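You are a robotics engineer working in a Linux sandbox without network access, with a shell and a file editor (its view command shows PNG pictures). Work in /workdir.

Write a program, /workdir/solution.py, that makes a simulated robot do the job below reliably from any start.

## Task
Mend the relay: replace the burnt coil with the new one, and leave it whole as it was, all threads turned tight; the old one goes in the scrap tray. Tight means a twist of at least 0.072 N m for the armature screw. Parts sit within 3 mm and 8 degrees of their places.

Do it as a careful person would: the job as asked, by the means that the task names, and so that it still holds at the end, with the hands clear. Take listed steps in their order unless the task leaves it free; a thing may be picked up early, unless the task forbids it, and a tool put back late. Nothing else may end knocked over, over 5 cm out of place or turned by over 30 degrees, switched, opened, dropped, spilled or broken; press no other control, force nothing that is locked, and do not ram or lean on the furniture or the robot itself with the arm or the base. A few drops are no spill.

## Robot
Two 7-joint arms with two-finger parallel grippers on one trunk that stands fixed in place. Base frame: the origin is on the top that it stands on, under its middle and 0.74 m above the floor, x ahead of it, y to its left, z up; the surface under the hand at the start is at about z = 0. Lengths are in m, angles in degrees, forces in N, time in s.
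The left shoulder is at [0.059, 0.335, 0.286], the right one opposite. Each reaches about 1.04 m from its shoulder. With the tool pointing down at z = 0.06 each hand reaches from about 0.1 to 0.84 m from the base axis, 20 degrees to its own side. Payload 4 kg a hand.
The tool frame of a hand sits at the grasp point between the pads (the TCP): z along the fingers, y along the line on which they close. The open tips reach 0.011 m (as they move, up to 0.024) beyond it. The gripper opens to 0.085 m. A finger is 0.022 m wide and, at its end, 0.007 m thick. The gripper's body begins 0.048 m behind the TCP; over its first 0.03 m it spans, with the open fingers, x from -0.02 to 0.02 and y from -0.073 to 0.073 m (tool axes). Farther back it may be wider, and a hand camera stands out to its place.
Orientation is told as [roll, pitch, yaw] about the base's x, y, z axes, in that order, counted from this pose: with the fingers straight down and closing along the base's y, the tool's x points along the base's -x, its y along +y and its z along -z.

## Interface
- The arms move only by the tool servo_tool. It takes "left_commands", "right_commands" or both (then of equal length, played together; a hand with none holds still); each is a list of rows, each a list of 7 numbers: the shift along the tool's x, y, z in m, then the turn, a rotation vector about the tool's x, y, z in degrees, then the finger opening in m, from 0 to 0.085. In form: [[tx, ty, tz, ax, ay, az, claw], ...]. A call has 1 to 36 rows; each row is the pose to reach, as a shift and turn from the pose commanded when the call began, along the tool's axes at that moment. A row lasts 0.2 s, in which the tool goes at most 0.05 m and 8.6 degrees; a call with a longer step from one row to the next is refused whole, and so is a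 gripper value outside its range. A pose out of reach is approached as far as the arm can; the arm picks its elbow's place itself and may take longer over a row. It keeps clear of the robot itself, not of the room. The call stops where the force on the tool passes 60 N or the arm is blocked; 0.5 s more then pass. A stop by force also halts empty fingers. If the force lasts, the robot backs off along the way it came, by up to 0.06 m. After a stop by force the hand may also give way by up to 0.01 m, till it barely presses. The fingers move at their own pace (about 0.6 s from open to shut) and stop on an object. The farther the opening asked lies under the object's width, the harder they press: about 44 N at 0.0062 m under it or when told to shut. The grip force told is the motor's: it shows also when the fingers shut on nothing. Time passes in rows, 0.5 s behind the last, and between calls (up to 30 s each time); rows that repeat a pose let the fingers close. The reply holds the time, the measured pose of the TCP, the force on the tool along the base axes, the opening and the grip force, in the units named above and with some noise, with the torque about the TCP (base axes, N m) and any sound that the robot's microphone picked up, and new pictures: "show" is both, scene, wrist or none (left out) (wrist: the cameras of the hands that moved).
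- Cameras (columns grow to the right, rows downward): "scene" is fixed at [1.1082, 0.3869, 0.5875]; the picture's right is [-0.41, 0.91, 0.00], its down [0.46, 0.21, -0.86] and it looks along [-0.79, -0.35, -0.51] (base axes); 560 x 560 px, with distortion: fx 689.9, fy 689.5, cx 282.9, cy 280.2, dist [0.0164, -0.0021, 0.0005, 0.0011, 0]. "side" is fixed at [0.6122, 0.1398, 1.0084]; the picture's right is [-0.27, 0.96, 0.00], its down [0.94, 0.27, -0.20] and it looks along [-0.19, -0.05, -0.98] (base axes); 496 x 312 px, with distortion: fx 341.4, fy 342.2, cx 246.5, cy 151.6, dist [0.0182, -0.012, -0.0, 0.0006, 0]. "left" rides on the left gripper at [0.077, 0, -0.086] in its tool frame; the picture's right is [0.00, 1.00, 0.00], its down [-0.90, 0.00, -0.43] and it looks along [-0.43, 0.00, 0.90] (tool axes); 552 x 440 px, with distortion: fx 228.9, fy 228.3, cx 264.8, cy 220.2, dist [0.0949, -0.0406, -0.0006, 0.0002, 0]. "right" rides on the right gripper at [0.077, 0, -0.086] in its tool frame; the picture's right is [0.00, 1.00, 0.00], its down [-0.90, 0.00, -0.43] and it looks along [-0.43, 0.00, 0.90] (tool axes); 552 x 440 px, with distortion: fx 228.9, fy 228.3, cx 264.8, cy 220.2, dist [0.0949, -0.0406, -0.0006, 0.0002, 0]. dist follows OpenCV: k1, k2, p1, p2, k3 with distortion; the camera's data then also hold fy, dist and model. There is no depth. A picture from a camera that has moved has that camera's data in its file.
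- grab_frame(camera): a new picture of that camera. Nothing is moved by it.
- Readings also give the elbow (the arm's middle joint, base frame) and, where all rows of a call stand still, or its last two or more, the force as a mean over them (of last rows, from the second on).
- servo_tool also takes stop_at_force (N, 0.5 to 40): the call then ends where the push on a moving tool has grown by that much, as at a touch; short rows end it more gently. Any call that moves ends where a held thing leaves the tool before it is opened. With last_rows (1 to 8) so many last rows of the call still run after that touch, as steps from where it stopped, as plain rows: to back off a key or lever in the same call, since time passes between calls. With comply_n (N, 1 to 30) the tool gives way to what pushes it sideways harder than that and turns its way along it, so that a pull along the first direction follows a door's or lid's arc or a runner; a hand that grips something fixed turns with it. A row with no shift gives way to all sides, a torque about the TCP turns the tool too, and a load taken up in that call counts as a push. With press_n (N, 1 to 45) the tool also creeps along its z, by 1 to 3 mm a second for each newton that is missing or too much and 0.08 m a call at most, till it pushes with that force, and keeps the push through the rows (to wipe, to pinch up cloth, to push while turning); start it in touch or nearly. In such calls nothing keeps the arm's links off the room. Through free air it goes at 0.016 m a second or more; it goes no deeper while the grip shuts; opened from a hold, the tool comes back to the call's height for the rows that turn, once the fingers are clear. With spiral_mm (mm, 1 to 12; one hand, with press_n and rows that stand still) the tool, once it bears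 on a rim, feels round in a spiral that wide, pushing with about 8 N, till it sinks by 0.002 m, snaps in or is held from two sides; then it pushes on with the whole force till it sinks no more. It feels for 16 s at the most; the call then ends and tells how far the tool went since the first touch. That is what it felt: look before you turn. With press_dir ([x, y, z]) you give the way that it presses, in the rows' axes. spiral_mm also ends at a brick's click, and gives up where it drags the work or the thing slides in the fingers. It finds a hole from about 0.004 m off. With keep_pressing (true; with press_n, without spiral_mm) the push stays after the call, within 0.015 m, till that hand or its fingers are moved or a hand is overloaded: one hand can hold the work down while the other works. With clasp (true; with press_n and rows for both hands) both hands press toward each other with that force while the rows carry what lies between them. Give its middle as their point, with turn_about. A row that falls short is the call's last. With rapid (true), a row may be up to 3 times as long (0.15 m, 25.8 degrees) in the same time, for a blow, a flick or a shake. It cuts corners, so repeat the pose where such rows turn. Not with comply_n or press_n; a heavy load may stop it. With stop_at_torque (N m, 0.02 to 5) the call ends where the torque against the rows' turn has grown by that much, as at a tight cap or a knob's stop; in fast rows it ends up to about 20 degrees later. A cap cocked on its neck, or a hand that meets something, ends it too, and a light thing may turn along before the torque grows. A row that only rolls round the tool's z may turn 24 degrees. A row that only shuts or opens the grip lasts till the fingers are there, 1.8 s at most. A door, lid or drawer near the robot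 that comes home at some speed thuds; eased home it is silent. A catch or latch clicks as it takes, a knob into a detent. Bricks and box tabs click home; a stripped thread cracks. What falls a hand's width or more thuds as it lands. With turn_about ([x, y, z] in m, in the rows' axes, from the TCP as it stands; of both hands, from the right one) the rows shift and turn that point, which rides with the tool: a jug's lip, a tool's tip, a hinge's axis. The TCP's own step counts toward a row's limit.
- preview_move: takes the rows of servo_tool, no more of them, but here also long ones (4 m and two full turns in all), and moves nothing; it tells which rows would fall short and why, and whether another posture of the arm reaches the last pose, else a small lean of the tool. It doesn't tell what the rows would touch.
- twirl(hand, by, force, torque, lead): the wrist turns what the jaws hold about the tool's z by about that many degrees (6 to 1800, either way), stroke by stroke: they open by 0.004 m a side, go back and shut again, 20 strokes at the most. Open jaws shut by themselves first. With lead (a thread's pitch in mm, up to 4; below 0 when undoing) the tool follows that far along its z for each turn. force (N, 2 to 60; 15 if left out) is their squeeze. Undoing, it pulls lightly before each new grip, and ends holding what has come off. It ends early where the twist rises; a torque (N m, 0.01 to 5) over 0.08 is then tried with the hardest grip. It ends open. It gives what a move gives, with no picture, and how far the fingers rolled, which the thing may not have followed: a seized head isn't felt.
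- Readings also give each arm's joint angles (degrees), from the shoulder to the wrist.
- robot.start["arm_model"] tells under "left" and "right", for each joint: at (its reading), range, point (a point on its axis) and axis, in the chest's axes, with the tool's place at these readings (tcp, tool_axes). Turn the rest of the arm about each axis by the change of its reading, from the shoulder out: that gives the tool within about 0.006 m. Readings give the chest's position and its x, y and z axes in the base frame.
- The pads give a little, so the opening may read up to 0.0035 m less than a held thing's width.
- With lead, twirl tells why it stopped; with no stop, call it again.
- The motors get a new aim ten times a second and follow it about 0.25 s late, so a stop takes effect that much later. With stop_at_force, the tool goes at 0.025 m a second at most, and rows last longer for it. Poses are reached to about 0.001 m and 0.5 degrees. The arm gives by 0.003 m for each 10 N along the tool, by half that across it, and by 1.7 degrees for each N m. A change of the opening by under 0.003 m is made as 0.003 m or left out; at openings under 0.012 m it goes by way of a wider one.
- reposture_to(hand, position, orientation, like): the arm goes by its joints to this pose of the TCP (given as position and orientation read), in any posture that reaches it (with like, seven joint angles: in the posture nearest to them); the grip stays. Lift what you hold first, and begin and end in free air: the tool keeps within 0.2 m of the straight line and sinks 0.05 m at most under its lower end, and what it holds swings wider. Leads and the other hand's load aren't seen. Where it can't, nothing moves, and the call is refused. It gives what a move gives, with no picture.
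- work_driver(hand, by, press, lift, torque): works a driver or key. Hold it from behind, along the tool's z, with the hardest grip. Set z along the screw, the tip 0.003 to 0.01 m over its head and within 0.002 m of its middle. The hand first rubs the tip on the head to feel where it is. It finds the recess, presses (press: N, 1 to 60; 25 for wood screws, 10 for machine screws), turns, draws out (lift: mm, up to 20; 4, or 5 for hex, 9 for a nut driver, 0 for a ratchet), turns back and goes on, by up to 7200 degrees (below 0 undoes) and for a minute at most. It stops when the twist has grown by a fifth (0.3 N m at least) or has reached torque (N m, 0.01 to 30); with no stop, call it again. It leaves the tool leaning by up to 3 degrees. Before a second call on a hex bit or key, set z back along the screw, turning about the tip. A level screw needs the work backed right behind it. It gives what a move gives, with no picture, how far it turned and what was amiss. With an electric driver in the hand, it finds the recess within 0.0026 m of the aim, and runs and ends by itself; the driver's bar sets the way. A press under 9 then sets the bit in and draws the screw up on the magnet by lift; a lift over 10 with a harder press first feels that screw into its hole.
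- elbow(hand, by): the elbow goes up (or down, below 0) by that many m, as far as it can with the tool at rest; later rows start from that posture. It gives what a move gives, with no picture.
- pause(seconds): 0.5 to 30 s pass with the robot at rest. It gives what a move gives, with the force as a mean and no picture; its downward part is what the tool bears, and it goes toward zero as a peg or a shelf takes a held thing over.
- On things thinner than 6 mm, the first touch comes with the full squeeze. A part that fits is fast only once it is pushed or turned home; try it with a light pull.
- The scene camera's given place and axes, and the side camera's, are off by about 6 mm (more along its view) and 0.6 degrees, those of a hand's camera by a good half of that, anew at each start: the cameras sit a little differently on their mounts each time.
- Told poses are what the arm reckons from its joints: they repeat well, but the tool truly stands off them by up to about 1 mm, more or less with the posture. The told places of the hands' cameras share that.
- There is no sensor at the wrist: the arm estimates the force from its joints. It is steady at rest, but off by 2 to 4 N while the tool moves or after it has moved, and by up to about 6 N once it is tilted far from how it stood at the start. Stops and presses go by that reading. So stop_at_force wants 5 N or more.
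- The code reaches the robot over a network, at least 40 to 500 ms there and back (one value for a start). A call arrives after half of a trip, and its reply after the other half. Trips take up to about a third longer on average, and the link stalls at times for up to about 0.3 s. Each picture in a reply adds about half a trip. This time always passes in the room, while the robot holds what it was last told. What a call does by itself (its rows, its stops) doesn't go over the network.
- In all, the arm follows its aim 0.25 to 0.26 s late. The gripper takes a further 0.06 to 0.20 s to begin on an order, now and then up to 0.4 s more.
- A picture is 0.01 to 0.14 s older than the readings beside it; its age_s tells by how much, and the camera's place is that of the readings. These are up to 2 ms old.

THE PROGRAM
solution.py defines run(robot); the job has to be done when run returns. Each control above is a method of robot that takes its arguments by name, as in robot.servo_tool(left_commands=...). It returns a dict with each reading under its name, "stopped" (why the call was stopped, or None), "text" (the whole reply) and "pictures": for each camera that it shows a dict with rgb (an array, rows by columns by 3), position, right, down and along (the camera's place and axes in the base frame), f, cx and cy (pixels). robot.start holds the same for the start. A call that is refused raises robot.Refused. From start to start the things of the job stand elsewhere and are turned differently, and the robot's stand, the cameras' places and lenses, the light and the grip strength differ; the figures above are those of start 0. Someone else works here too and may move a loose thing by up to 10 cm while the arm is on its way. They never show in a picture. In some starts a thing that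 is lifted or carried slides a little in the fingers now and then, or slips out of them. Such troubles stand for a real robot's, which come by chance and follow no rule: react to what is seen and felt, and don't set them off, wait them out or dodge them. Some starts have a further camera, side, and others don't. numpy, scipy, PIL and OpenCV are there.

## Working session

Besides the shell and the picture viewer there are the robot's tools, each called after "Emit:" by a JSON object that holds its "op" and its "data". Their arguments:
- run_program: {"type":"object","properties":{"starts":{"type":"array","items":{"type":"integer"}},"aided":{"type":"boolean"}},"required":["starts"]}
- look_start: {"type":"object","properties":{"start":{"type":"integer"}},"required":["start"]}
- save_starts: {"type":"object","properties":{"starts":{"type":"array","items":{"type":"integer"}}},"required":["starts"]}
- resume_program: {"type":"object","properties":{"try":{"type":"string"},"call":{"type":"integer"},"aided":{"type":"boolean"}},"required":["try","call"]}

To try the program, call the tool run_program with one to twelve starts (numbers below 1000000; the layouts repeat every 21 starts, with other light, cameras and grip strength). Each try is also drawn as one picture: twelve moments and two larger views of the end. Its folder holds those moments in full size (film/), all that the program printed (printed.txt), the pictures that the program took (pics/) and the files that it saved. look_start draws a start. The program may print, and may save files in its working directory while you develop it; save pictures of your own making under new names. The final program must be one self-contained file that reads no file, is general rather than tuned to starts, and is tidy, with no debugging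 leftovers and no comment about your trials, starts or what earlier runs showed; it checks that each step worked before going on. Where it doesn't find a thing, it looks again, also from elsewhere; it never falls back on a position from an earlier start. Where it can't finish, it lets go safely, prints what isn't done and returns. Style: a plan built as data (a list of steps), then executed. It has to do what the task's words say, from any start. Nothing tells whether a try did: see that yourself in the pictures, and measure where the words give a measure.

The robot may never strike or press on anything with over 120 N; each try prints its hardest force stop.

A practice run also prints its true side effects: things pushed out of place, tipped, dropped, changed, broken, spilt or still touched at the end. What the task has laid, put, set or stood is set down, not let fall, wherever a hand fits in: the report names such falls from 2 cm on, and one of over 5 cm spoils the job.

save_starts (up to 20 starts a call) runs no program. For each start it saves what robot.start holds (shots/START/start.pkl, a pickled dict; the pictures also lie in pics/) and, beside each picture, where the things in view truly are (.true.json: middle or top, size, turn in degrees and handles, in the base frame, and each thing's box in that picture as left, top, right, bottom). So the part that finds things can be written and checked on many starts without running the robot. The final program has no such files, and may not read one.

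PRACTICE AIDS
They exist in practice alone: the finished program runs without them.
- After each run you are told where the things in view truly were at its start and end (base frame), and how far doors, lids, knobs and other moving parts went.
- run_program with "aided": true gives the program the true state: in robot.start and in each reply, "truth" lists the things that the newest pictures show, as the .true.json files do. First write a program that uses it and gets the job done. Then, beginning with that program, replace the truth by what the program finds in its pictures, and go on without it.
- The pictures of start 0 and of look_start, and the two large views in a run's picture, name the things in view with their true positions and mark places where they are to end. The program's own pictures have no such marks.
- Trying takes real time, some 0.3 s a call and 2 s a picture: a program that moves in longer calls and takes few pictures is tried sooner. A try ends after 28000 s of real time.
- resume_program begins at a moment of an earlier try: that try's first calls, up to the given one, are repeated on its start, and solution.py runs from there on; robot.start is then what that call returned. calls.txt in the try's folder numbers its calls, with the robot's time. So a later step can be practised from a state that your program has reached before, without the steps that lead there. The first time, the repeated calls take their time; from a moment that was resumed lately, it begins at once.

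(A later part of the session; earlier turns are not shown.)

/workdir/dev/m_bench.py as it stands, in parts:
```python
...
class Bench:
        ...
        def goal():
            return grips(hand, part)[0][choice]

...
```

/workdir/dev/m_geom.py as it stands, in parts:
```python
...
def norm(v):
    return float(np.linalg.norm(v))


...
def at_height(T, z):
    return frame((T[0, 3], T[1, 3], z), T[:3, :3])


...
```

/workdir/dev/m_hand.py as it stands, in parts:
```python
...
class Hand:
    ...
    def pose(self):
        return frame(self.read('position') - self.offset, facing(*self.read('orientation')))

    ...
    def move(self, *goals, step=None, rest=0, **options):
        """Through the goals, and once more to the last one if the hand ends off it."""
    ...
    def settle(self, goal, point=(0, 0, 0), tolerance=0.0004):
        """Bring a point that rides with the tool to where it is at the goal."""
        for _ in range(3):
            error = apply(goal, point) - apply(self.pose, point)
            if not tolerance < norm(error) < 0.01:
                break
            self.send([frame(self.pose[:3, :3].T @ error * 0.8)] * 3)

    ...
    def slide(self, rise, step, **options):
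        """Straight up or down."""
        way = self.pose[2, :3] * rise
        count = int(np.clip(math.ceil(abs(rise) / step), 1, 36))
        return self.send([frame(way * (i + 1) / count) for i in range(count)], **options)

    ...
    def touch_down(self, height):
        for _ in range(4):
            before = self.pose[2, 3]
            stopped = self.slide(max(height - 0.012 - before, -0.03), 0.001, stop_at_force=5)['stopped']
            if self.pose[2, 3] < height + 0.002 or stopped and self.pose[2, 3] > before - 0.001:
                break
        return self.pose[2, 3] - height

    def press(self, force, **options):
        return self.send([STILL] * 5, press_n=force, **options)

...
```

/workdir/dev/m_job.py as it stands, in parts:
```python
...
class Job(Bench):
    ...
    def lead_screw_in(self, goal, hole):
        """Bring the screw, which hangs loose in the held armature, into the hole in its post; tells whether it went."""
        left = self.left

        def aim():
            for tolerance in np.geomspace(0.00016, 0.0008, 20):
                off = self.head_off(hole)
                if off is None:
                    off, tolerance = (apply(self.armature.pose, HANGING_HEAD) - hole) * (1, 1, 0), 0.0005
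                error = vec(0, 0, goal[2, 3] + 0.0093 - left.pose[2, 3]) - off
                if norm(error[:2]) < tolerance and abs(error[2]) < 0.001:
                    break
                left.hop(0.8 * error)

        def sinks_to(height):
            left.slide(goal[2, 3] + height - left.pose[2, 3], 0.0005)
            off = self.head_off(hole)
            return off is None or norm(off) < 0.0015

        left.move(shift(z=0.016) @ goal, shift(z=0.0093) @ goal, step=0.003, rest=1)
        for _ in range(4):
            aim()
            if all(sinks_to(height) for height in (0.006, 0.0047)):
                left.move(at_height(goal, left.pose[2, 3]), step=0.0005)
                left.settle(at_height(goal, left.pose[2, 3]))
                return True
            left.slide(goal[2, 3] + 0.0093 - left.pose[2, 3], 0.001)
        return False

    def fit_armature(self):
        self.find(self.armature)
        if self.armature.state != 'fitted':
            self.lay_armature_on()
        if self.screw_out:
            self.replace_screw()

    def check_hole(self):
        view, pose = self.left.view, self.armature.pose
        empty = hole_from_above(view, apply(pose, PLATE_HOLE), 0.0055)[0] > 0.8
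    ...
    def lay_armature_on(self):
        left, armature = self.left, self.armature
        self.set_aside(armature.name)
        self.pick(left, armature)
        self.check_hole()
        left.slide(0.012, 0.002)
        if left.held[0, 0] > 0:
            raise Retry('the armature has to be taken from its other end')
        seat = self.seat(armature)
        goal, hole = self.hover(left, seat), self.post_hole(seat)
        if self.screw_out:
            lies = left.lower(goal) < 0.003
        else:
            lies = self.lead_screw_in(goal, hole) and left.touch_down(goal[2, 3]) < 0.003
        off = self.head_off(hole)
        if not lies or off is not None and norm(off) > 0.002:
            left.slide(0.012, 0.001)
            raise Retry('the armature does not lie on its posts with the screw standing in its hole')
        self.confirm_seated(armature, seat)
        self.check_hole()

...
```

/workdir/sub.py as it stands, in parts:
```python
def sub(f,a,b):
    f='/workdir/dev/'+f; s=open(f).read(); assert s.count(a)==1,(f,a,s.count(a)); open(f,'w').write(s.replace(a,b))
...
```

```bash
cd /workdir && cat dev/m_bench.py; cat dev/d_log.py; cat dev/x_short.py
```

```text
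# ---------------------------------------------------------------- finding, taking and putting

LEVEL = (0.004, 0.004, 0, 0, 0, 5)
FREE = (0.004, 0.004, 0.004, 5, 5, 5)
LEANS = [turn(14 * math.cos(a), 14 * math.sin(a)) for a in np.arange(8) * np.pi / 4]
AHEAD = vec(0.48, 0.1, 0)
STATIONS = [down((0.6, 0.17, 0.28), 10, -15), down((0.32, 0.17, 0.32)), down((0.36, 0.17, 0.33), 180)]
RIGHT_REST = down((0.42, -0.29, 0.42), 180)
DRIVER_GRIP = down((-0.019, 0, 0.026), 180)
# By the head, with the shank standing out beside the pads; or end to end, to get it away from an edge.
SCREW_GRIPS = [down((x, y, SHUT_TIPS + 0.001), yaw)
               for x, y, yaw in ((0.0175, 0, 180), (0.0065, 0.007, 90), (0.0065, -0.007, 90))]
HANDLE_WIDTH = 0.029
APPROACH = 0.14

# The TCP's height over an upright part's foot, the opening to come with and the width to expect.
GRIPS = {'cover': (0.05, WIDE, 0.055), 'armature': (0.0255, 0.045, 0.022),
         'burnt coil': (0.04, 0.055, 0.034), 'new coil': (0.026, 0.06, 0.036)}


class Bench:
    """What is known of the things on the table, and how the hands handle them."""

    def __init__(self, robot):
        self.link = Link(robot)
        self.left, self.right = Hand(self.link, 'left'), Hand(self.link, 'right')
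        self.parts = make_parts()
        (self.relay, self.cover, self.armature, self.screw,
         self.burnt, self.coil, self.driver, self.tray) = self.parts.values()
        self.overviews, self.failed_grips = [], []

    @property
    def top(self):
        return 0 if self.relay.pose is None else self.relay.pose[2, 3]

    def seat(self, part):
        return self.relay.pose @ SEATS[part.name]

    def seated(self, part):
        """Whether the part's pose is that of its place in the relay."""
        if part.name not in SEATS:
            return False
        miss = inv(self.seat(part)) @ part.pose
        return norm(miss[:3, 3]) < 0.004 and miss[2, 2] > 0.99 and abs(wrap(heading(miss), part.period)) < 8

    def besides(self, part):
        return [p for p in self.parts.values() if p is not part and p.state != 'lost']

    def in_front(self, part, pose):
        """The shapes that may hide the part, leaving out the one that it is in."""
        def contains(other):
            point = apply(inv(other.pose) @ pose, part.middle)
            return (point > other.low).all() and (point < other.high).all()

        return [([*p.solids, *p.unseen], p.pose) for p in self.besides(part) if not contains(p)]

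    def in_work_area(self, point):
        """Whether a point is over the table and not at the leaflet, which shows pictures of the parts."""
        aside = point[1] - self.relay.pose[1, 3]
        return aside < 0.3 and (aside > -0.19 or point[0] < 0.38)

    def relief(self, part, margin):
        return Relief(self.besides(part), self.top, margin)

    # ------------------------------------------------------------ seeing

    def may_lean(self, part):
        return part.state in ('loose', 'lost') and part in (self.armature, self.burnt, self.coil, self.driver)

    def fit(self, part, view, pose):
        """The likeness and pose of the part's edges in a view; it leans no other way unless it clearly does."""
        others = self.in_front(part, pose)
        level = refine(part, view, pose, LEVEL, others)
        if not self.may_lean(part):
            return level
        tilted = refine(part, view, level[1], FREE, others)
        return tilted if tilted[0] > level[0] + 0.03 else level

    def match(self, part, view, pose):
        """The likeness and pose of the part in a view, close to this pose. A loose one may be raised or propped up."""
        others, centre = self.in_front(part, pose), apply(pose, part.middle)
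        kinds, starts = [[pose]], [pose]
        if self.may_lean(part) and part.twin is not None:
            plumb, ray = about(part, pose, turn(*lean_of(pose))), centre - view.pose[:3, 3]
            plumb, twin = sorted((plumb, plumb @ part.twin), key=lambda level: level[2, 2] < -0.5)

            def raised(level, height):
                foot = apply(level, part.points)[:, 2].min() - self.top
                return frame(ray * (height - foot) / ray[2]) @ level

            kinds += [[raised(plumb, 0)], [raised(plumb, 0.008)]]
            kinds += [[about(part, raised(plumb, 0.004), lean) for lean in LEANS[i::2]] for i in (0, 1)]
            kinds += [[raised(twin, height)] for height in (0, 0.008)]
        step = turn_step(part, view, centre)
        for kind in kinds:
            square = part.period == 90 and abs(kind[0][2, 2]) > 0.99 and part.state != 'fitted'
            yaws = np.arange(-45, 45, step) if square else step * np.arange(-2, 3)
            turned = [about(part, start, turn(z=yaw)) for start in kind for yaw in yaws]
            starts.append(ranked(part, view, turned, 0.012, others)[0][1])
        fits = [self.fit(part, view, start) for start in starts]
        return max(fits, key=lambda fit: fit[0] - 0.004 * min(norm(lean_of(fit[1])), 14) + 0.04 * fit[1][2, 2])

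    def search(self, part, view, near, radius, wrong=()):
        """The likeness and pose of what looks most like the part in a view, away from places known to be wrong."""
        others = [p for p in self.besides(part) if part.tiny or p.state != 'parked']
        reliefs = [Relief([p for p in others if p is not but], self.top, 0.004) for but in (None, self.relay)]
        seats = [self.seat(part)] if part.colour and part.name in SEATS else []
        core, found = (part.points + part.middle) / 2, []

        def has_room(pose):
            in_relay = any(norm((pose - seat)[:3, 3]) < 0.022 for seat in seats)
            return reliefs[in_relay].sunk(apply(pose, core)) < 0.01

        for rest in part.rests:
            poses, tried, fits = guesses(part, rest, view, self.top, near, radius), [*wrong] * 3, []
            if part is not self.relay and part is not self.tray:
                poses = [pose for pose in poses if self.in_work_area(apply(pose, part.middle))]
            if rest is STILL:
                poses += [seat for seat in seats if view.sees(apply(seat, [part.middle]))]
            for _, pose in ranked(part, view, poses, 0.03 if part.clear else 0.015):
                centre = apply(pose, part.middle)
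                if has_room(pose) and sum(norm(centre - other) < 0.03 for other in tried) < 3:
                    tried.append(centre)
                    fits.append(self.fit(part, view, pose))
                if len(fits) == 6:
                    break
            score, pose = best_of(fits)
            if score > 0.5 * part.sure:
                closer = self.match(part, view, pose)
                score, pose = closer if has_room(closer[1]) else (score, pose)
            found.append((score * (1 if rest is part.rests[0] or part.clear or part.tiny else 0.85), pose))
        return best_of(found)

    def accept(self, part, score, pose):
        if score > part.sure:
            part.pose = pose
            part.state = 'fitted' if self.seated(part) else 'loose'
        return score > part.sure

    def vantages(self, point, distance, rolls):
        """Poses from which the left camera sees a point, the hand keeping to the open part of the table."""
        target = vec(max(point[0], 0.3), max(point[1], AHEAD[1]), point[2])
        poses = [self.left.aimed(target, distance, self.left.leaning(target, roll=roll)) for roll in rolls]
        return [pose for pose in poses if self.left.reaches(pose)]

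    def find(self, part):
        """Look for a lost part, first around where it was, then all over the table; two views have to agree."""
        if part.state != 'lost':
            return
        left, plan, wrong, doubtful = self.left, [], [], []
        self.make_room(left)
        near = AHEAD if part.pose is None else vec(*part.centre[:2], self.top)
        if part is self.cover and norm(near - self.relay.pose[:3, 3]) < 0.05:
            high = self.feel_cover(self.seat(part), 0.09)
            if high > -0.005:
                part.pose, part.state = shift(z=high) @ self.seat(part), 'fitted'
                return
        left.opening = WIDE
        if part.pose is not None:
            plan = [(pose, near, 0.25) for pose in self.vantages(near, 0.25 if part.tiny else 0.33, (0, -70, 70))]
        aside = [shift(0.04, 0.07) @ station @ turn(z=-40) for station in STATIONS]
        plan += [(pose, near if part.clear else AHEAD, 0.6) for pose in STATIONS[::-1] + aside]
        for station, around, radius in plan:
            left.go(station)
            score, pose = self.search(part, left.look(), around, radius, wrong)
            if score > 0.8 * part.sure:
                for vantage in self.vantages(apply(pose, part.middle), 0.24, (35, -35)):
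                    left.go(vantage)
                    doubtful.append(self.match(part, left.look(), pose))
                    if self.accept(part, *doubtful[-1]):
                        return
                wrong.append(apply(pose, part.middle))
        score, pose = best_of(doubtful)
        if not self.accept(part, 1.2 * score, pose):
            raise Stuck(f'the {part.name} is nowhere to be seen')

    def feel_cover(self, pose, leeway):
        """How much higher than the top of a cover at this pose the shut fingers meet something."""
        left = self.left
        middle = flat(*apply(pose, self.cover.middle), heading(pose))
        touches = [middle @ down((-0.02, 0, self.cover.middle[2] + SHUT_TIPS), yaw) for yaw in (180, 0)]
        touch = touches[self.best(left, touches, 0, self.cover)]
        left.opening = 0
        left.go(shift(z=leeway + 0.02) @ touch)
        left.move(shift(z=leeway) @ touch, rest=3)
        high = left.touch_down(touch[2, 3])
        left.slide(leeway - high, 0.01)
        left.opening = WIDE
        return high

    def follow(self, part, view):
        """Bring the part's pose up to date from a view; gives how far it is from where it was thought to be.

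        Where the hand has put the armature is known better than a picture shows it.
        """
        before = part.centre
        score, pose = self.match(part, view, part.pose)
        if score < part.sure:
            state, part.state = part.state, 'loose'
            wider, elsewhere = self.search(part, view, before, 0.16)
            if wider > max(part.sure, score + 0.1):
                pose = elsewhere
            elif score > 0.7 * part.sure:
                part.state = state
            else:
                part.lose()
                raise Retry(f'the {part.name} is not where it was')
        in_place = np.linalg.norm(apply(pose, part.points) - apply(part.pose, part.points), axis=1).max() < 0.002
        if not (part is self.armature and part.state == 'parked' and in_place):
            part.pose = pose
        return norm(part.centre - before)

    def measure(self, hand):
        """Look at the relay from all round, to learn its pose as this arm reckons it and how the camera sits."""
        self.make_room(hand)
        hand.opening = WIDE
        target, views = apply(self.relay.pose, (0, 0, 0.04)), []
        for roll, lean, distance in ((150, 10, 0.27), (60, 5, 0.2), (-30, 15, 0.2), (-120, 5, 0.2), (-120, 20, 0.28)):
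            goal = hand.aimed(target, distance, hand.leaning(target, lean, roll))
            if not views:
                hand.go(goal)
            views.append(hand.look(goal))
        mount = hand.mount
        score, pose = calibrate(hand, self.relay, views)
        if score < self.relay.sure:
            hand.mount = mount
            raise Retry(f'the {hand.side} camera does not show the relay clearly')
        if hand is self.left:
            self.relay.pose = pose
            for part in self.parts.values():
                if part.state == 'fitted':
                    part.pose = self.seat(part)
        else:
            hand.offset = hand.offset + (pose - self.relay.pose)[:3, 3]
        return views

    # ------------------------------------------------------------ handling

    def make_room(self, hand):
        """Take the other hand out of this one's way."""
        if hand is self.left:
            other, goal = self.right, RIGHT_REST
        else:
            other, goal = self.left, down((0.48, self.relay.pose[1, 3] + 0.33, 0.3), 180)
        if norm((other.pose - goal)[:3, 3]) > 0.02:
            other.rise(0.2)
            if other is self.right:
                if other.pose[0, 3] > 0.3:
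                    other.rise(0.34)
                else:
                    other.travel(down((0.34, -0.12, 0.38), 180))
            other.travel(goal)

    def troubles(self, hand, goals, width, part, approach):
        """For each tool pose: whether it is out of reach, how much it is hindered, and whether the arm is cramped."""
        relief, points = self.relief(part, 0.006), hand_points(width)

        def trouble(goal):
            way = goal, above_all(goal @ shift(z=-approach))
            tries = sum(norm((goal - grip)[:3, 3]) < 0.012 and norm(rotvec(inv(grip) @ goal)) < 15
                        for grip in self.failed_grips)
            sunk = max(math.ceil(relief.sunk(apply(goal, points)) / 0.004), 0)
            return not all(map(hand.reaches, way)), sunk + 3 * tries, hand.cramped(goal)

        return [trouble(goal) for goal in goals]

    def best(self, hand, goals, width, part, approach=0):
        """Which of these tool poses, given in order of preference, the arm takes with the least trouble."""
        troubles = self.troubles(hand, goals, width, part, approach)
        return troubles.index(min(troubles))

    def bother(self, hand, part, grips):
        """Whether the best grip of this kind is out of reach, and how much it is hindered."""
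        goals, opening, _ = grips(hand, part)
        return min(self.troubles(hand, goals, opening, part, APPROACH))[:2]

    def fallen(self, part):
        return part not in (self.driver, self.screw) and part.pose[2, 2] < 0.8

    def grips(self, hand, part):
        """Ways to take the part as it lies: tool poses, the opening to come with and the width to expect."""
        pose = part.pose
        if part is self.driver:
            grip = pose @ inv(part.rests[0]) @ DRIVER_GRIP
            return [grip @ shift(-back) @ turn(z=roll) @ turn(y=lean) for lean in (0, 25, -25)
                    for back in (0, 0.03, 0.055) for roll in (0, 180)], 0.05, HANDLE_WIDTH
        if part is self.screw and pose[2, 2] < -0.9:
            point = (*part.centre[:2], self.top + SHUT_TIPS + 0.001)
            return [down(point, yaw) @ shift(0.006) for yaw in (180, 90, 270)], 0.02, 0.0075
        if part is self.screw:
            return [pose @ inv(part.rests[0]) @ grip for grip in SCREW_GRIPS], 0.02, 0.0105
        if self.fallen(part):
            return self.righting_grips(part)
        if part.state == 'loose' and part in (self.coil, self.burnt):
            point = apply(pose, (0, 0, 0.033))
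            return [frame(point, rot(0, 0, swing) @ hand.leaning(point)) @ shift(z=-0.006)
< truncated lines 299-368 >
...)
        hand.move(goal() @ shift(z=-0.05), rest=1)
        if not hand.advance(goal() @ shift(z=-0.001)):
            if not fixed:
                part.lose()
            raise Retry(f'the fingers met something on their way to the {part.name}')
        hand.settle(goal())
        if not (fixed or part.clear or part.tiny):
            look()
            if norm((goal() - hand.pose)[:3, 3]) > 0.006:
                raise Retry(f'the {part.name} has shifted')
        if part is self.armature:
            hand.close_in(goal(), width)
        if not hand.close(width):
            part.lose()
            raise Retry(f'the grip on the {part.name} is not right')
        if not hemmed_in:
            self.failed_grips = []
        round_side = part is self.driver or state == 'loose' and part in (self.coil, self.burnt)
        hand.take(part, pinched(part, inv(hand.pose) @ part.pose, round_side))

    def review_hold(self, hand):
        if hand.part not in (self.cover, self.screw):
            hand.held = in_fingers(hand.part, hand.look(), hand.held)

    def carry(self, hand, *goals):
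        """Take what the hand holds to above the last goal, as low as the other things allow."""
        relief = self.relief(hand.part, 0.016)
        points = np.vstack([apply(hand.held, hand.part.points), hand_points(hand.width)])
        poses = [hand.pose] + hand.path(goals, 0.02, 7)
        heights = []
        for pose in poses:
            body = apply(pose, points)
            heights.append(pose[2, 3] + max(relief.sunk(body) + 0.016, self.top + 0.026 - body[:, 2].min()))
        heights[0], heights[-1] = max(heights[0], poses[0][2, 3]), max(heights[-1], poses[-1][2, 3] + 0.02)
        hill = np.minimum(np.maximum.accumulate(heights), np.maximum.accumulate(heights[::-1])[::-1])
        hand.move(*(at_height(pose, hill[max(i - 1, 0):i + 2].max()) for i, pose in enumerate(poses)), rest=1)

    def hover(self, hand, place):
        """Carry the held part over a place; gives the hand's pose that puts it there."""
        self.carry(hand, place @ inv(hand.held))
        held = hand.held
        self.review_hold(hand)
        if hand.held is not held:
            self.carry(hand, place @ inv(hand.held))
        return place @ inv(hand.held)

    def bring(self, hand, place):
        """Carry the held part over a place and lower it till it touches; gives how much too high it stands."""
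        return hand.lower(self.hover(hand, place))

    def release(self, hand, state, pose):
        """Let go, back off and give a view of the part."""
        part = hand.part
        hand.let_go()
        part.state, part.pose = state, pose
        hand.back_off(0.05)
        hand.opening = WIDE
        return hand.look(hand.pose @ shift(z=-0.04))

    def spot(self, hand, origin, tried):
        """A pose for the held part, laid as at origin, on bare table beside the relay and away from those tried."""
        part, (x, y) = hand.part, self.relay.pose[:2, 3]
        wish = {self.coil: (0.48, y + 0.19), self.cover: (0.62, y + 0.2), self.armature: (x + 0.02, y + 0.1),
                self.driver: (0.36, y + 0.13)}.get(part, (x - 0.06, y + 0.11))
        wish = vec(*wish, self.top)
        reliefs = [(self.relief(part, margin), weight) for margin, weight in ((0.007, 3), (0.02, 0.3), (0.035, 0.1))]
        reach = norm((part.high - part.low)[:2] if part is self.cover else part.high - part.low) / 2 + 0.005
        disc = np.array([p for p in grid(reach, 0.006) if norm(p) < reach])
        gripper = np.vstack([hand_points(min(hand.width + 0.026, WIDE)), hand_points(WIDE) - (0, 0, 0.09)])

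        def cost(spot):
            points = spot + disc
            seen = [view.clutter(points) for view in self.overviews if view.sees(points).all()]
            crowded = sum(weight for relief, weight in reliefs if relief.sunk(points) > 0.003)
            return (norm(spot - wish) + 3 * min(seen, default=0.05) + crowded
                    + sum(norm(spot - apply(place, part.middle)) < 0.06 for place in tried))

        options = []
        for spot in wish + grid(0.24, 0.02):
            if 0.085 < spot[1] - y < 0.225 and 0.35 < spot[0] < 0.72:
                crowded = cost(spot)
                for yaw in (0, 90, 180, 270):
                    place = flat(*spot, yaw + 45 * (part is self.coil)) @ origin
                    goal = place @ inv(hand.held)
                    blocked = reliefs[0][0].sunk(apply(goal, gripper)) > 0.002 or hand.cramped(goal)
                    options.append((crowded + 2 * blocked + norm(rotvec(goal @ inv(hand.pose))) / 1000, place))

        def can_be_righted(place):
            part.pose = place
            return not self.fallen(part) or not any(self.bother(hand, part, self.grips))

        for choosy in (True, False):
            for price, place in sorted(options, key=lambda option: option[0]):
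                if choosy and price > 1:
                    break
                if all(hand.reaches(place @ inv(hand.held) @ shift(z=-back)) for back in (0, 0.1)):
                    if not choosy or can_be_righted(place):
                        return place
        raise Stuck(f'there is no place to put the {part.name}')

    def set_down(self, hand):
        """Put the held part on a bare spot, as nearly upright as the grip allows."""
        part, tried, high = hand.part, [], 0
        self.review_hold(hand)

        def trouble(rest):
            lean, _, plumb = (rest @ inv(hand.held))[2, :3]
            return plumb > -0.35 or lean < -0.7, rest is not part.rests[0], plumb < -0.7

        rest = min((part.rests[0], turn(y=90), turn(y=-90), turn(x=90), turn(x=-90), turn(x=180)), key=trouble)
        tool = rest @ inv(hand.held)
        lowest = min(apply(rest, part.points)[:, 2].min(), apply(tool, hand_points(hand.width))[:, 2].min() + 0.001)
        origin = frame(-vec(*apply(rest, part.middle)[:2], lowest)) @ rest
        for _ in range(3):
            tried.append(self.spot(hand, origin, tried))
            before, high = high, self.bring(hand, tried[-1])
            if high < 0.004 or abs(high - before) < 0.002:
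                break
        place = shift(z=self.top - apply(part.pose, part.points)[:, 2].min()) @ part.pose
        self.follow(part, self.release(hand, 'loose' if part is self.driver else 'parked', place))


# ---- development only: logging against the truth
import pickle, traceback
np.set_printoptions(precision=2,suppress=True,linewidth=220)
class D: calls=0; t=0; truth={}; fresh=set(); n=0; tag=''; f=open('log.txt','w'); job=None; rest={}; last=''; leaning=False
TN={'screw':'armature screw','cover':'relay cover','armature':'relay armature','burnt coil':'burnt coil','new coil':'coil','driver':'cross screwdriver','tray':'scrap tray'}
def log(*a): print(f'[{D.calls} t{D.t:.0f}]',*a,file=D.f,flush=True)
def note(rep):
    t=rep.get('truth') or []
    if isinstance(t,dict): t=t['things']
    for x in t:
        if 'centre' not in x: continue
        n=x['name']; D.truth[n]=x; c=vec(*x['centre'])
        h=next((h for h in((D.job.left,D.job.right) if D.job else()) if h.part and TN[h.part.name]==n),None)
        if h:
            o=apply(inv(h.pose),c); old=D.rest.get((n,h.side)); D.rest.pop(n,None)
            if old is None or np.abs(o-old).max()>.0026:
                log('INHAND' if old is None else 'SLIDE',n,h.side,o*1e3,'belief',apply(h.held,h.part.middle)*1e3,'yaw',x['yaw'],'tilt',x['tilt'],'z',c[2]); D.rest[n,h.side]=o
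        else:
            D.rest.pop((n,'left'),None); D.rest.pop((n,'right'),None); old=D.rest.get(n)
            if n=='armature screw':
                if abs(x['tilt']-D.leaning)>12: log('SCREW',x['centre'],'tilt',x['tilt']); D.leaning=x['tilt']
            elif old is None or np.abs(c-old).max()>.004:
                log('AT' if old is None else 'MOVED',n,x['centre'],'yaw',x['yaw'],'tilt',x['tilt'])
                D.rest[n]=c
def err(part,pose):
    t=D.truth.get(TN.get(part.name))
    if t is None or pose is None: return ''
    lying=pose@inv(part.rests[0])
    return f"err {(apply(pose,part.middle)-t['centre'])*1e3} yaw {wrap(heading(lying)-t['yaw'],min(part.period,180)):.1f} tilt {math.degrees(math.acos(np.clip(lying[2,2],-1,1))):.0f}/{t['tilt']}"
def patch(cls,name):
    def deco(f):
        old=getattr(cls,name); setattr(cls,name,lambda s,*a,**k:f(old,s,*a,**k))
    return deco
D.states=open('states.pkl','wb')
def snapshot(j):
    return dict(parts={k:(p.state,p.pose) for k,p in j.parts.items()},job={k:v for k,v in vars(j).items() if isinstance(v,(int,float,np.ndarray,type(None),np.floating))},
        hands={h.side:dict({k:v for k,v in vars(h).items() if k not in('link','arm','view')},part=h.part and h.part.name) for h in(j.left,j.right)},index=D.index)
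D.index=0
@patch(Link,'call')
def _(old,s,name,**k):
    if D.job: pickle.dump((D.calls,snapshot(D.job)),D.states); D.states.flush()
    try: rep=old(s,name,**k)
    except s.robot.Refused as e:
        log('REFUSED',name,str(e)[:200]); raise
    D.calls+=1; D.t=rep['time_s']; note(rep)
    odd=[l for l in rep['text'].split('\n') if l.strip() and not l.startswith(('left_','right_','chest','time_s','stopped in','picture','truth')) and not any(w in l for w in('joints allow','hardest press','stops so far'))]
    if odd and name!='reposture_to' or any('heard' in l for l in odd): log('TEXT',[l[:160] for l in odd])
    if 'stop_at_torque' in k and rep['stopped']: log('STOPPED torque',rep['stopped'][:20],rep['left_wrist_torque'],rep['left_joint angles'][6])
    elif rep['stopped'] and not('stop_at_force' in k and 'as much as was asked' in rep['stopped']): log('STOPPED',rep['stopped'][:170])
    return rep
@patch(View,'__init__')
def _(old,s,pic,hand):
    old(s,pic,hand); D.n+=1; pic=dict(pic); pic['rgb']=cv2.imencode('.png',pic['rgb'])[1]
    name=[f.name for f in traceback.extract_stack() if f.name not in('_','<lambda>','look','__init__','<genexpr>')][-1]; s.name=D.last=f'{D.n:03d}_{name}'
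    state={p.name:(p.state,p.pose) for p in D.job.parts.values()}
    pickle.dump(dict(pic=pic,side=hand.side,last={k:v for k,v in hand.link.readings.items() if k not in('pictures','text','truth')},truth=dict(D.truth),mount=hand.mount,offset=hand.offset,state=state,held=hand.held,part=hand.part and hand.part.name),open(f'S_{s.name}.pkl','wb'))
@patch(Job,'__init__')
def _(old,s,robot): old(s,robot); D.job=s; note(robot.start); pickle.dump({k:robot.start[k] for k in('arm_model','chest position')},open('model.pkl','wb'))
@patch(Bench,'match')
def _(old,s,part,view,pose):
    r=old(s,part,view,pose); log(' match',part.name,part.state,view.name,f'{r[0]:.2f} d',(apply(r[1],part.middle)-apply(pose,part.middle))*1e3,err(part,r[1])); return r
@patch(Bench,'search')
def _(old,s,part,view,*a):
    r=old(s,part,view,*a); log(' search',part.name,view.name,f'{r[0]:.2f}',None if r[1] is None else apply(r[1],part.middle)*1e3,err(part,r[1])); return r
@patch(Bench,'measure')
def _(old,s,h):
    r=old(s,h); log(' measure',h.side,s.relay.pose[:3,3]*1e3,f'{heading(s.relay.pose):.2f}','offset',h.offset*1e3); return r
@patch(Bench,'spot')
def _(old,s,h,o,t):
    r=old(s,h,o,t); log(' spot',h.part.name,r[:3,3]*1e3,round(heading(r))); return r
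@patch(Bench,'review_hold')
def _(old,s,h):
    b=h.held; old(s,h)
    if h.part is s.driver: log(' hold',D.last,f'{h.view.likeness(h.part,h.pose@h.held)[0]:.2f}',err(h.part,h.pose@h.held))
    if h.held is not b: log(' REVIEW',h.part.name,D.last,(apply(h.held,h.part.middle)-apply(b,h.part.middle))*1e3,rotvec(h.held@inv(b)),err(h.part,h.pose@h.held))
@patch(Hand,'touch_down')
def _(old,s,g):
    r=old(s,g); log(' lower',s.part and s.part.name,f'{r*1e3:.1f}',s.pose[:2,3]*1e3,'q',np.round(s.read('joint angles')),s.part and err(s.part,s.pose@s.held)); return r
def _head(view,near,model,old=head_from_above):
    r=old(view,near,model); t=D.truth.get('armature screw'); hole=apply(D.job.seat(D.job.armature),STANDING_HEAD)
    log(' head',view.name,f'{r[0]:.2f} off',(r[1]-near)[:2]*1e3,'to hole',(r[1]-hole)*1e3,*(('true',(t['centre']-hole)[:2]*1e3,t['foot_top_z'],t['tilt']) if t else())); return r
head_from_above=_head
def _hole(view,near,span,old=hole_from_above):
    r=old(view,near,span); log(' hole',view.name,f'{r[0]:.2f}',(r[1]-near)[:2]*1e3); return r
hole_from_above=_hole
def _side(view,near,old=head_from_side):
    r=old(view,near); t=D.truth.get('armature screw')
    log(' side',view.name,f'{r[0]:.2f} h {(r[1][2]-D.job.top)*1e3:.1f} u {(r[1]-near)@upright_axes(view,near)[0]*1e3:.1f}',*(('true',t['foot_top_z'][1],t['tilt']) if t else())); return r
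head_from_side=_side
@patch(Job,'seen_too_high')
def _(old,s,p):
    r=old(s,p); log(' seen high',D.last,r*1e3,s.too_high(p)*1e3,err(s.left.part,p)); return r
@patch(Hand,'press')
def _(old,s,f,**k):
    r=old(s,f,**k); log(' press',f,k,s.pose[:3,3]*1e3,s.read('wrist_force')); return r
@patch(Hand,'close')
def _(old,s,w):
    r=old(s,w); log(' close',s.side,r,s.width,s.read('wrist_force'),s.read('orientation'),'q',np.round(s.read('joint angles'))); return r
@patch(Job,'stroke')
def _(old,s,sense,force):
    S='armature screw'; a=D.truth.get(S,{}).get('yaw',0); r=old(s,sense,force); t=D.truth.get(S)
    log(' stroke',sense,force,f'head {s.head*1e3:.1f}',r,*(('d',(-sense*(t['yaw']-a))%360,'top',t['foot_top_z'][1]) if t else())); return r
def _tip(sightings,tip,old=locate_tip):
    r=old(sightings,tip); t=D.truth.get(TN['driver'])
    log(' tip' if len(sightings)>1 else ' peek',sightings[-1][0].name[:3],f'{r[0]:.2f}',(r[1]-TIP)*1e3,'true',t and round((apply(inv(sightings[-1][1]),t['centre'])[2]+.1023-.168)*1e3,1)); return r
locate_tip=_tip
def _off(view,tool,tip,old=tip_off):
    r=old(view,tool,tip); t=D.truth.get(TN['driver'])
    if tool[2,3]-tip[2]<.104: log(' off',view.name[:3],r*1e3,'true',t and round((tip[2]-apply(inv(tool),t['centre'])[2]-.1023)*1e3,1))
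    return r
tip_off=_off
def _tabs(view,side,old=tab_contrast):
    r=old(view,side); t=D.truth.get('coil'); log(' tabs',view.name,f'{r:.3f}','true side',t and abs(round(wrap(heading(side)-t['yaw'],180)))); return r
tab_contrast=_tabs
def _cal(*a,old=calibrate):
    r=old(*a); log(' calibrate',f'{r[0]:.2f}'); return r
calibrate=_cal
def _step(text,f):
    def g(job,*a):
        log('==',text)
        try: return f(job,*a)
        except Exception as e:
            log('TROUBLE',type(e).__name__,e,[f'{x.name}:{x.lineno}' for x in traceback.extract_tb(e.__traceback__) if x.name not in('_','<lambda>','g')]); raise
    return g
_w={}
for _s in PLAN:
    if _s[1] not in _w: _w[_s[1]]=_step(_s[1].__name__,_s[1])
PLAN=[(s[0],_w[s[1]],*s[2:]) for s in PLAN]
Job.undo_screw=_w[Job.undo_screw]; Job.recover=_step('recover',Job.recover)
def run(robot,old=run):
    old(robot); log('END',{n:(t['centre'],t['yaw'],t['tilt']) for n,t in D.truth.items()}); print('calls',D.calls,'time',D.t)
def print(*a,old=print,**k):
    if k or str(a[0]).startswith(('Not','The','calls')): old(*a,**k)
MOST_SETBACKS=10
```

```bash
cd /workdir && cut -c1-220 dev/x_free.py | grep -v '^TM=' ; echo -----; for d in runs/06[5-9]_* runs/07[0-4]_*; do echo $d; done
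```

```text
def go(job):
    left=job.left; S='armature screw'; seat=job.seat(job.armature); job.head_picture=np.float32(pickle.loads(base64.b64decode(TM)))
    goal=seat@inv(left.held); rng=np.random.default_rng(SEED)
    hole=apply(seat,STANDING_HEAD)
    def show():
        v=left.look(); near=apply(job.armature.pose,HANGING_HEAD); near[2]=max(near[2],hole[2])
        sc,head=_head.__defaults__[0](v,near,job.head_picture); t=D.truth[S]
        return dict(n=v.name[:3],sc=sc,inp=(head-near)[:2]*1e3,to=(head-hole)[:2]*1e3,z=(left.pose-goal)[2,3]*1e3,
                    true=(vec(*t['centre'])-near)[:2]*1e3,foot=t['foot_top_z'][0]*1e3,tilt=t['tilt'],at=D.truth['relay armature']['tilt'])
    def txt(s): return f"{s['n']} z{s['z']:.1f} to{s['to'].round(1)} in{s['inp'].round(1)} true{s['true'].round(0)} f{s['foot']:.0f} t{s['tilt']}/{s['at']} s{s['sc']:.2f}"
    def to(h,step=.0005): left.slide(goal[2,3]+h-left.pose[2,3],step)
    A='relay armature'
    def both(tag):
        left.send([STILL]*2,show='both'); log('TRY',tag,*[(D.truth[n]['centre'],D.truth[n]['tilt'],D.truth[n]['foot_top_z'][0]) for n in(S,A)],np.round(left.read('wrist_force')),round(left.pose[2,3]*1e3,1))
    log('TRY',txt(show())); to(.012,.001)
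    for k in range(5):
        s=show(); off=s['to'] if s['sc']>.6 and abs(s['inp']).max()<6.8 else (vec(*D.truth[S]['centre'])[:2]-(.475,.07))*1e3
        if norm(off)<.4: break
        left.hop(vec(*(-off*.0009),goal[2,3]+.011-left.pose[2,3]))
    to(.006); log('TRY',txt(show())); left.press(10); log('TRY',txt(show()))
    pose=job.armature.pose.copy(); left.let_go(); both('open'); left.back_off(.05); both('free')
    if D.truth[A]['centre'][2]<.085: return
    c=vec(*D.truth[A]['centre']); pose=flat(c[0],c[1],c[2]-.007,D.truth[A]['yaw']+180)@shift(.006)
    left.opening=0; touch=pose@down((-.02,0,.005+SHUT_TIPS),90)
    left.move(shift(z=.03)@touch,rest=4); left.advance(shift(z=-.003)@touch); both('touch')
    for f in (25,45,45):
        left.send([STILL]*12,press_n=f,keep_pressing=True); both(f)
    for k in range(2): left.slide(-.002,.0005); both('more')
    left.slide(.05,.003); both('up')
SEED=1
-----
runs/065_start98
runs/066_start98
runs/067_start98
runs/068_start98
runs/069_start98
runs/070_start98
runs/071_start98
runs/072_start98
runs/073_start98
runs/074_start98
```

```bash
cd /workdir && cat /tmp/ent.py; python /tmp/ent.py '054_*' | cut -c1-200; grep -h TRY runs/07[0-3]_*/log.txt | cut -c1-170 | head -40
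```

```text
import re,sys,glob,numpy as np
for f in sorted(glob.glob(f'/workdir/runs/{sys.argv[1]}/log.txt')):
  prev=None; n=0
  for l in open(f):
    m=re.search(r'head (\d+)_head_off (\S+) off \[(.*?)\] to hole \[(.*?)\](?:.*\] (\d+)$)?',l)
    if m:
        to=np.array(m[4].split(),float); inp=np.array(m[3].split(),float); n+=1
        if prev is not None and prev[0][2]>3 and to[2]<2.9: print(f.split('/')[-2],n-1,'aim',prev[0][:2].round(1),'t',prev[2],'->',to.round(1),'kick %.1f'%np.linalg.norm(inp-prev[1]),m[2]); n=0
        prev=to,inp,m[5]
    if 'JAM' in l: print(l)
054_start100 5 aim [ 0.2 -0. ] t 1 -> [-0.  -0.   1.3] kick 0.0 0.87
054_start100 5 aim [0. 0.] t 0 -> [-0.2  0.   1.1] kick 0.1 0.86
054_start102 2 aim [0. 0.] t 0 -> [0.  0.3 1.3] kick 0.1 0.87
054_start103 6 aim [ 0.  -0.2] t 0 -> [0.1 0.1 0.9] kick 0.1 0.79
054_start105 2 aim [-0.2 -0.1] t 1 -> [-0.8  0.1  1.2] kick 0.6 0.92
054_start106 4 aim [0.2 0.1] t 0 -> [ 0.2 -0.   1.2] kick 0.1 0.84
054_start109 2 aim [0.1 0. ] t 0 -> [-0.1 -0.6  1.1] kick 0.8 0.86
054_start87 2 aim [ 0. -0.] t 0 -> [0.4 0.7 1.1] kick 0.7 0.79
054_start95 3 aim [-0.2 -0.2] t 0 -> [ 0.4 -0.4  0.3] kick 1.0 0.73
054_start96 5 aim [-0.2  0.1] t 0 -> [ 0.6 -0.1  1.7] kick 0.9 0.84
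054_start97 8 aim [-5.8  1. ] t 58 -> [-5.8  1.1  1.1] kick 0.0 0.39
054_start97 4 aim [-6.1  4.2] t 59 -> [-6.2  4.5  0.5] kick 0.0 0.49
054_start98 2 aim [-0.2  0.1] t 1 -> [-0.4  0.   0.5] kick 0.4 0.81
054_start99 5 aim [0.  0.2] t 0 -> [ 0.1 -0.2  1. ] kick 0.5 0.84
[1 t816] TRY 004 z3.6 to[ 1.1 -5.5] in[ 1.4 -5.7] true[-1. -5.] f77 t5/5 s0.79
[9 t830] TRY 008 z6.5 to[0.2 0.2] in[ 2.3 -5.8] true[-1. -5.] f80 t6/6 s0.81
[11 t832] TRY 009 z3.1 to[ 0.4 -0.2] in[ 1.8 -5.8] true[-0. -5.] f76 t6/5 s0.83
[13 t835] TRY open ([0.475, 0.07, 0.083], 2, 0.077) ([0.499, 0.076, 0.085], 9, 0.076) [-1. -0.  2.] 106.6
[15 t838] TRY free ([0.475, 0.07, 0.082], 0, 0.076) ([0.502, 0.071, 0.084], 0, 0.077) [-0.  1. -1.] 151.8
[1 t813] TRY 004 z6.1 to[-4.2 -1.1] in[-4.4 -0.8] true[-5.  0.] f77 t1/1 s0.70
[7 t823] TRY 007 z6.0 to[-0.2  0. ] in[-4.5 -0.8] true[-5. -0.] f77 t1/1 s0.69
[9 t825] TRY 008 z4.5 to[ 0.1 -0.1] in[-4.6 -0.7] true[-6.  0.] f76 t0/2 s0.75
[11 t828] TRY open ([0.475, 0.07, 0.082], 0, 0.076) ([0.507, 0.07, 0.087], 5, 0.078) [-0. -0.  1.] 108.0
[13 t830] TRY free ([0.475, 0.07, 0.082], 0, 0.076) ([0.507, 0.07, 0.087], 5, 0.078) [ 1. -2. -1.] 152.4
[16 t838] TRY touch ([0.475, 0.07, 0.082], 0, 0.076) ([0.506, 0.067, 0.088], 1, 0.08) [ 2. -1.  3.] 112.8
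[18 t842] TRY 25 ([0.475, 0.07, 0.082], 0, 0.076) ([0.506, 0.066, 0.088], 2, 0.08) [-6.  2. 24.] 112.2
[20 t846] TRY 45 ([0.475, 0.07, 0.082], 0, 0.076) ([0.506, 0.066, 0.087], 2, 0.079) [-12.   6.  45.] 111.8
[22 t850] TRY 45 ([0.475, 0.07, 0.082], 0, 0.076) ([0.506, 0.065, 0.087], 2, 0.079) [-13.   5.  46.] 111.8
[24 t853] TRY more ([0.475, 0.07, 0.082], 0, 0.076) ([0.506, 0.065, 0.087], 2, 0.079) [-14.   6.  48.] 111.8
[26 t855] TRY more ([0.475, 0.07, 0.082], 0, 0.076) ([0.506, 0.065, 0.087], 3, 0.079) [-15.   6.  53.] 111.7
[28 t860] TRY up ([0.475, 0.07, 0.082], 0, 0.076) ([0.507, 0.066, 0.087], 5, 0.078) [-2.  0. -0.] 133.0
[1 t919] TRY 004 z3.8 to[1.8 5. ] in[1.7 4.9] true[0. 6.] f77 t0/0 s0.69
[9 t933] TRY 008 z5.4 to[0.1 0.1] in[0.9 5.5] true[-0.  6.] f76 t0/0 s0.60
[11 t936] TRY 009 z4.9 to[0.3 0.3] in[0.8 5.5] true[-0.  6.] f76 t0/0 s0.60
[13 t938] TRY open ([0.474, 0.07, 0.083], 6, 0.076) ([0.501, 0.065, 0.087], 5, 0.077) [-2. -0. -1.] 108.6
[15 t941] TRY free ([0.474, 0.07, 0.083], 6, 0.076) ([0.501, 0.065, 0.087], 5, 0.077) [-1. -1. -1.] 152.8
[18 t948] TRY touch ([0.474, 0.07, 0.083], 6, 0.076) ([0.501, 0.065, 0.087], 5, 0.077) [-0.  1.  2.] 112.2
[20 t952] TRY 25 ([0.475, 0.069, 0.083], 5, 0.076) ([0.501, 0.064, 0.087], 5, 0.077) [-8.  5. 25.] 111.6
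[22 t956] TRY 45 ([0.475, 0.07, 0.083], 5, 0.076) ([0.502, 0.064, 0.086], 5, 0.077) [-15.   9.  46.] 111.3
[24 t960] TRY 45 ([0.475, 0.07, 0.083], 5, 0.076) ([0.502, 0.064, 0.086], 5, 0.077) [-13.   8.  44.] 111.0
[26 t963] TRY more ([0.475, 0.07, 0.083], 5, 0.076) ([0.502, 0.064, 0.086], 5, 0.077) [-15.   8.  47.] 111.0
[28 t965] TRY more ([0.475, 0.07, 0.083], 5, 0.076) ([0.502, 0.064, 0.086], 5, 0.077) [-15.  10.  51.] 110.8
[30 t970] TRY up ([0.474, 0.07, 0.083], 5, 0.076) ([0.502, 0.064, 0.087], 5, 0.077) [-1. -0. -1.] 133.4
[1 t813] TRY 004 z6.1 to[-4.2 -1.1] in[-4.4 -0.8] true[-5.  0.] f77 t1/1 s0.74
[9 t826] TRY 008 z6.8 to[-0.3  0.1] in[-4.5 -0.8] true[-5. -0.] f77 t1/1 s0.73
[11 t828] TRY 009 z4.7 to[-0.   0.1] in[-4.4 -0.8] true[-5. -0.] f76 t0/2 s0.72
[15 t834] TRY yaw ([0.475, 0.07, 0.082], 0, 0.076) ([0.506, 0.072, 0.088], 1, 0.08) [  5. -15.   1.] 107.7
[17 t837] TRY yaw ([0.475, 0.07, 0.082], 0, 0.076) ([0.506, 0.066, 0.088], 1, 0.08) [  5. -11.   1.] 107.9
[19 t839] TRY yaw ([0.475, 0.07, 0.082], 0, 0.076) ([0.506, 0.071, 0.088], 2, 0.08) [  4. -12.   2.] 107.7
[22 t843] TRY roll ([0.475, 0.071, 0.083], 10, 0.076) ([0.506, 0.071, 0.088], 10, 0.079) [ 5. -7. -0.] 108.0
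[24 t845] TRY roll ([0.475, 0.069, 0.083], 8, 0.076) ([0.506, 0.071, 0.088], 9, 0.078) [  7. -13.   1.] 107.7
[26 t848] TRY roll ([0.475, 0.07, 0.082], 1, 0.076) ([0.506, 0.071, 0.088], 2, 0.08) [  9. -10.   0.] 107.6
[29 t852] TRY pitch ([0.476, 0.07, 0.083], 11, 0.076) ([0.506, 0.071, 0.094], 9, 0.082) [14. -8. -1.] 114.9
[31 t855] TRY pitch ([0.474, 0.07, 0.083], 4, 0.076) ([0.506, 0.071, 0.086], 5, 0.077) [12. -9.  2.] 106.0
```

```bash
cd /workdir && cat > /tmp/e1.py <<'EOF'
from sub import *
sub('m_job.py','''            if all(sinks_to(height) for height in (0.006, 0.0047)):
                left.move(at_height(goal, left.pose[2, 3]), step=0.0005)
                left.settle(at_height(goal, left.pose[2, 3]))
                return True
            left.slide(goal[2, 3] + 0.0093 - left.pose[2, 3], 0.001)
        return False
''','''            if all(sinks_to(height) for height in (0.006, 0.0047)):
                return True
            left.slide(goal[2, 3] + 0.0093 - left.pose[2, 3], 0.001)
        return False

    def sink_round_screw(self, goal):
        """Lower the armature onto its posts. If the screw is wedged in it, it is left to slip into place by itself."""
        left = self.left
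        over = at_height(goal, left.pose[2, 3])
        if norm((over - left.pose)[:3, 3]) > 0.0035:
            left.press(10)
            return True
        left.move(over, step=0.0005)
        left.settle(over)
        return left.touch_down(goal[2, 3]) < 0.003
''')
sub('m_job.py',"self.lead_screw_in(goal, hole) and left.touch_down(goal[2, 3]) < 0.003","self.lead_screw_in(goal, hole) and self.sink_round_screw(goal)")
EOF
./py /tmp/e1.py; cat mk; ./mk d_log.py x_short.py; cat dev/x_short.py | cut -c1-200; sed -n 296,372p dev/m_bench.py
```

```text
#!/bin/bash
# mk [dev]: build solution.py
cd /workdir; cat dev/m_{geom,hand,shape,view,parts,find,bench,job}.py > solution.py
[ -n "$1" ] && cat "${@/#/dev/}" >> solution.py
python -m py_compile solution.py && wc -l solution.py; python -m pyflakes solution.py 2>/dev/null | grep -v "redefinition"
python dev/smoke.py
2348 solution.py
smoke ok
MOST_SETBACKS=10
        if part.state == 'loose' and part in (self.coil, self.burnt):
            point = apply(pose, (0, 0, 0.033))
            return [frame(point, rot(0, 0, swing) @ hand.leaning(point)) @ shift(z=-0.006)
                    for swing in (0, 25, -25, 55, -55, 90, -90, 180)], 0.06, 0.034
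        height, opening, width = GRIPS[part.name]
        yaws = (0, 180) if part is self.armature else (180, 0)
        return [pose @ down((0, 0, height), yaw) for yaw in yaws], opening, width

    def righting_grips(self, part):
        """Grips on a fallen part, the hand leaning toward the side that is to be up after a quarter turn."""
        x, y, z = part.pose[:3, :3].T
        if part is self.cover:
            size = part.high - part.low
            ups, width = ([z, -z], size[1]) if abs(x[2]) > 0.7 else ([x, -x], size[1 if z[2] < -0.7 else 2])
            corners = [np.round(part.pose[:3, :3].T @ (up + (0, 0, 1))) for up in ups]
            points = [apply(part.pose, part.middle + corner * (size / 2 - 0.014)) for corner in corners]
        else:
            ups, width = [z] if z[2] > -0.6 else [y, -y], 0.07 if part is self.armature else 0.034
            points = [part.centre if part is self.armature else apply(part.pose, (0, 0, 0.032))] * 2
        goals = [down(point, math.degrees(math.atan2(-up[1], -up[0])), -30) for point, up in zip(points, ups)]
        return self.off_the_floor(part, goals, width)

    def plumb_grips(self, hand, part):
        """Grips across the narrow side of a fallen part, to take it as it lies to where there is more room."""
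        size = part.high - part.low
        across = np.where(abs(part.pose[2, :3]) < 0.7, size, 1).argmin()
        point = (*part.centre[:2], apply(part.pose, part.points)[:, 2].max() - 0.014)
        yaw = math.degrees(math.atan2(part.pose[1, across], part.pose[0, across]))
        return self.off_the_floor(part, [down(point, yaw + roll) for roll in (90, -90)], size[across])

    def off_the_floor(self, part, goals, width):
        """These grips, drawn back till the fingers clear what the part lies on."""
        floor = max(self.top, apply(part.pose, part.points)[:, 2].min()) + 0.002
        depth = max(floor - apply(goals[0], hand_points(width))[:, 2].min(), 0)
        return [goal @ shift(z=depth / goal[2, 2]) for goal in goals], min(width + 0.028, WIDE), width

    def pick(self, hand, part):
        """Close the hand on the part, following it with the camera on the way in."""
        self.find(part)
        self.make_room(hand)
        if part.period <= 180 and part.pose[0, 0] < 0 and part.pose[2, 2] > 0.8:
            part.pose = part.pose @ turn(z=180)
        hemmed_in = (self.fallen(part)
                     and self.bother(hand, part, self.plumb_grips) < self.bother(hand, part, self.grips))
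        grips = self.plumb_grips if hemmed_in else self.grips
        goals, opening, width = grips(hand, part)
        state, fixed = part.state, part.state == 'fitted' and part is not self.armature
        proper = state == 'fitted' or state == 'parked' and part is self.driver
        choice = 0 if proper else self.best(hand, goals, opening, part, APPROACH)

        def goal():
            return grips(hand, part)[0][choice]

        def look(*goals, **options):
            before = goal()
            moved = self.follow(part, hand.look(*goals, **options))
            if moved > 0.02 or part.state != state or norm(rotvec(inv(before) @ goal())) > 50:
                raise Retry(f'the {part.name} has been moved')

        hand.opening = WIDE
        self.failed_grips.append(goal())
        hand.go(goal() @ shift(z=-APPROACH))
        if not fixed:
            look()
        if not fixed and part is self.cover and abs(part.pose[2, 2]) > 0.8:
            hollow = self.feel_cover(part.pose, 0.015) < -0.005
            look(goal() @ shift(z=-APPROACH))
            if hollow == (part.pose[2, 2] > 0):
                part.pose = about(part, part.pose, turn(x=180), part.pose[:3, :3])
                raise Retry('the cover stands the other way up')
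        hand.opening, self.failed_grips[-1] = opening, goal()
        if not fixed:
            look(goal() @ shift(z=-0.05), **({} if proper else {'stop_at_force': 15}))
        hand.move(goal() @ shift(z=-0.05), rest=1)
        if not hand.advance(goal() @ shift(z=-0.001)):
            if not fixed:
                part.lose()
```

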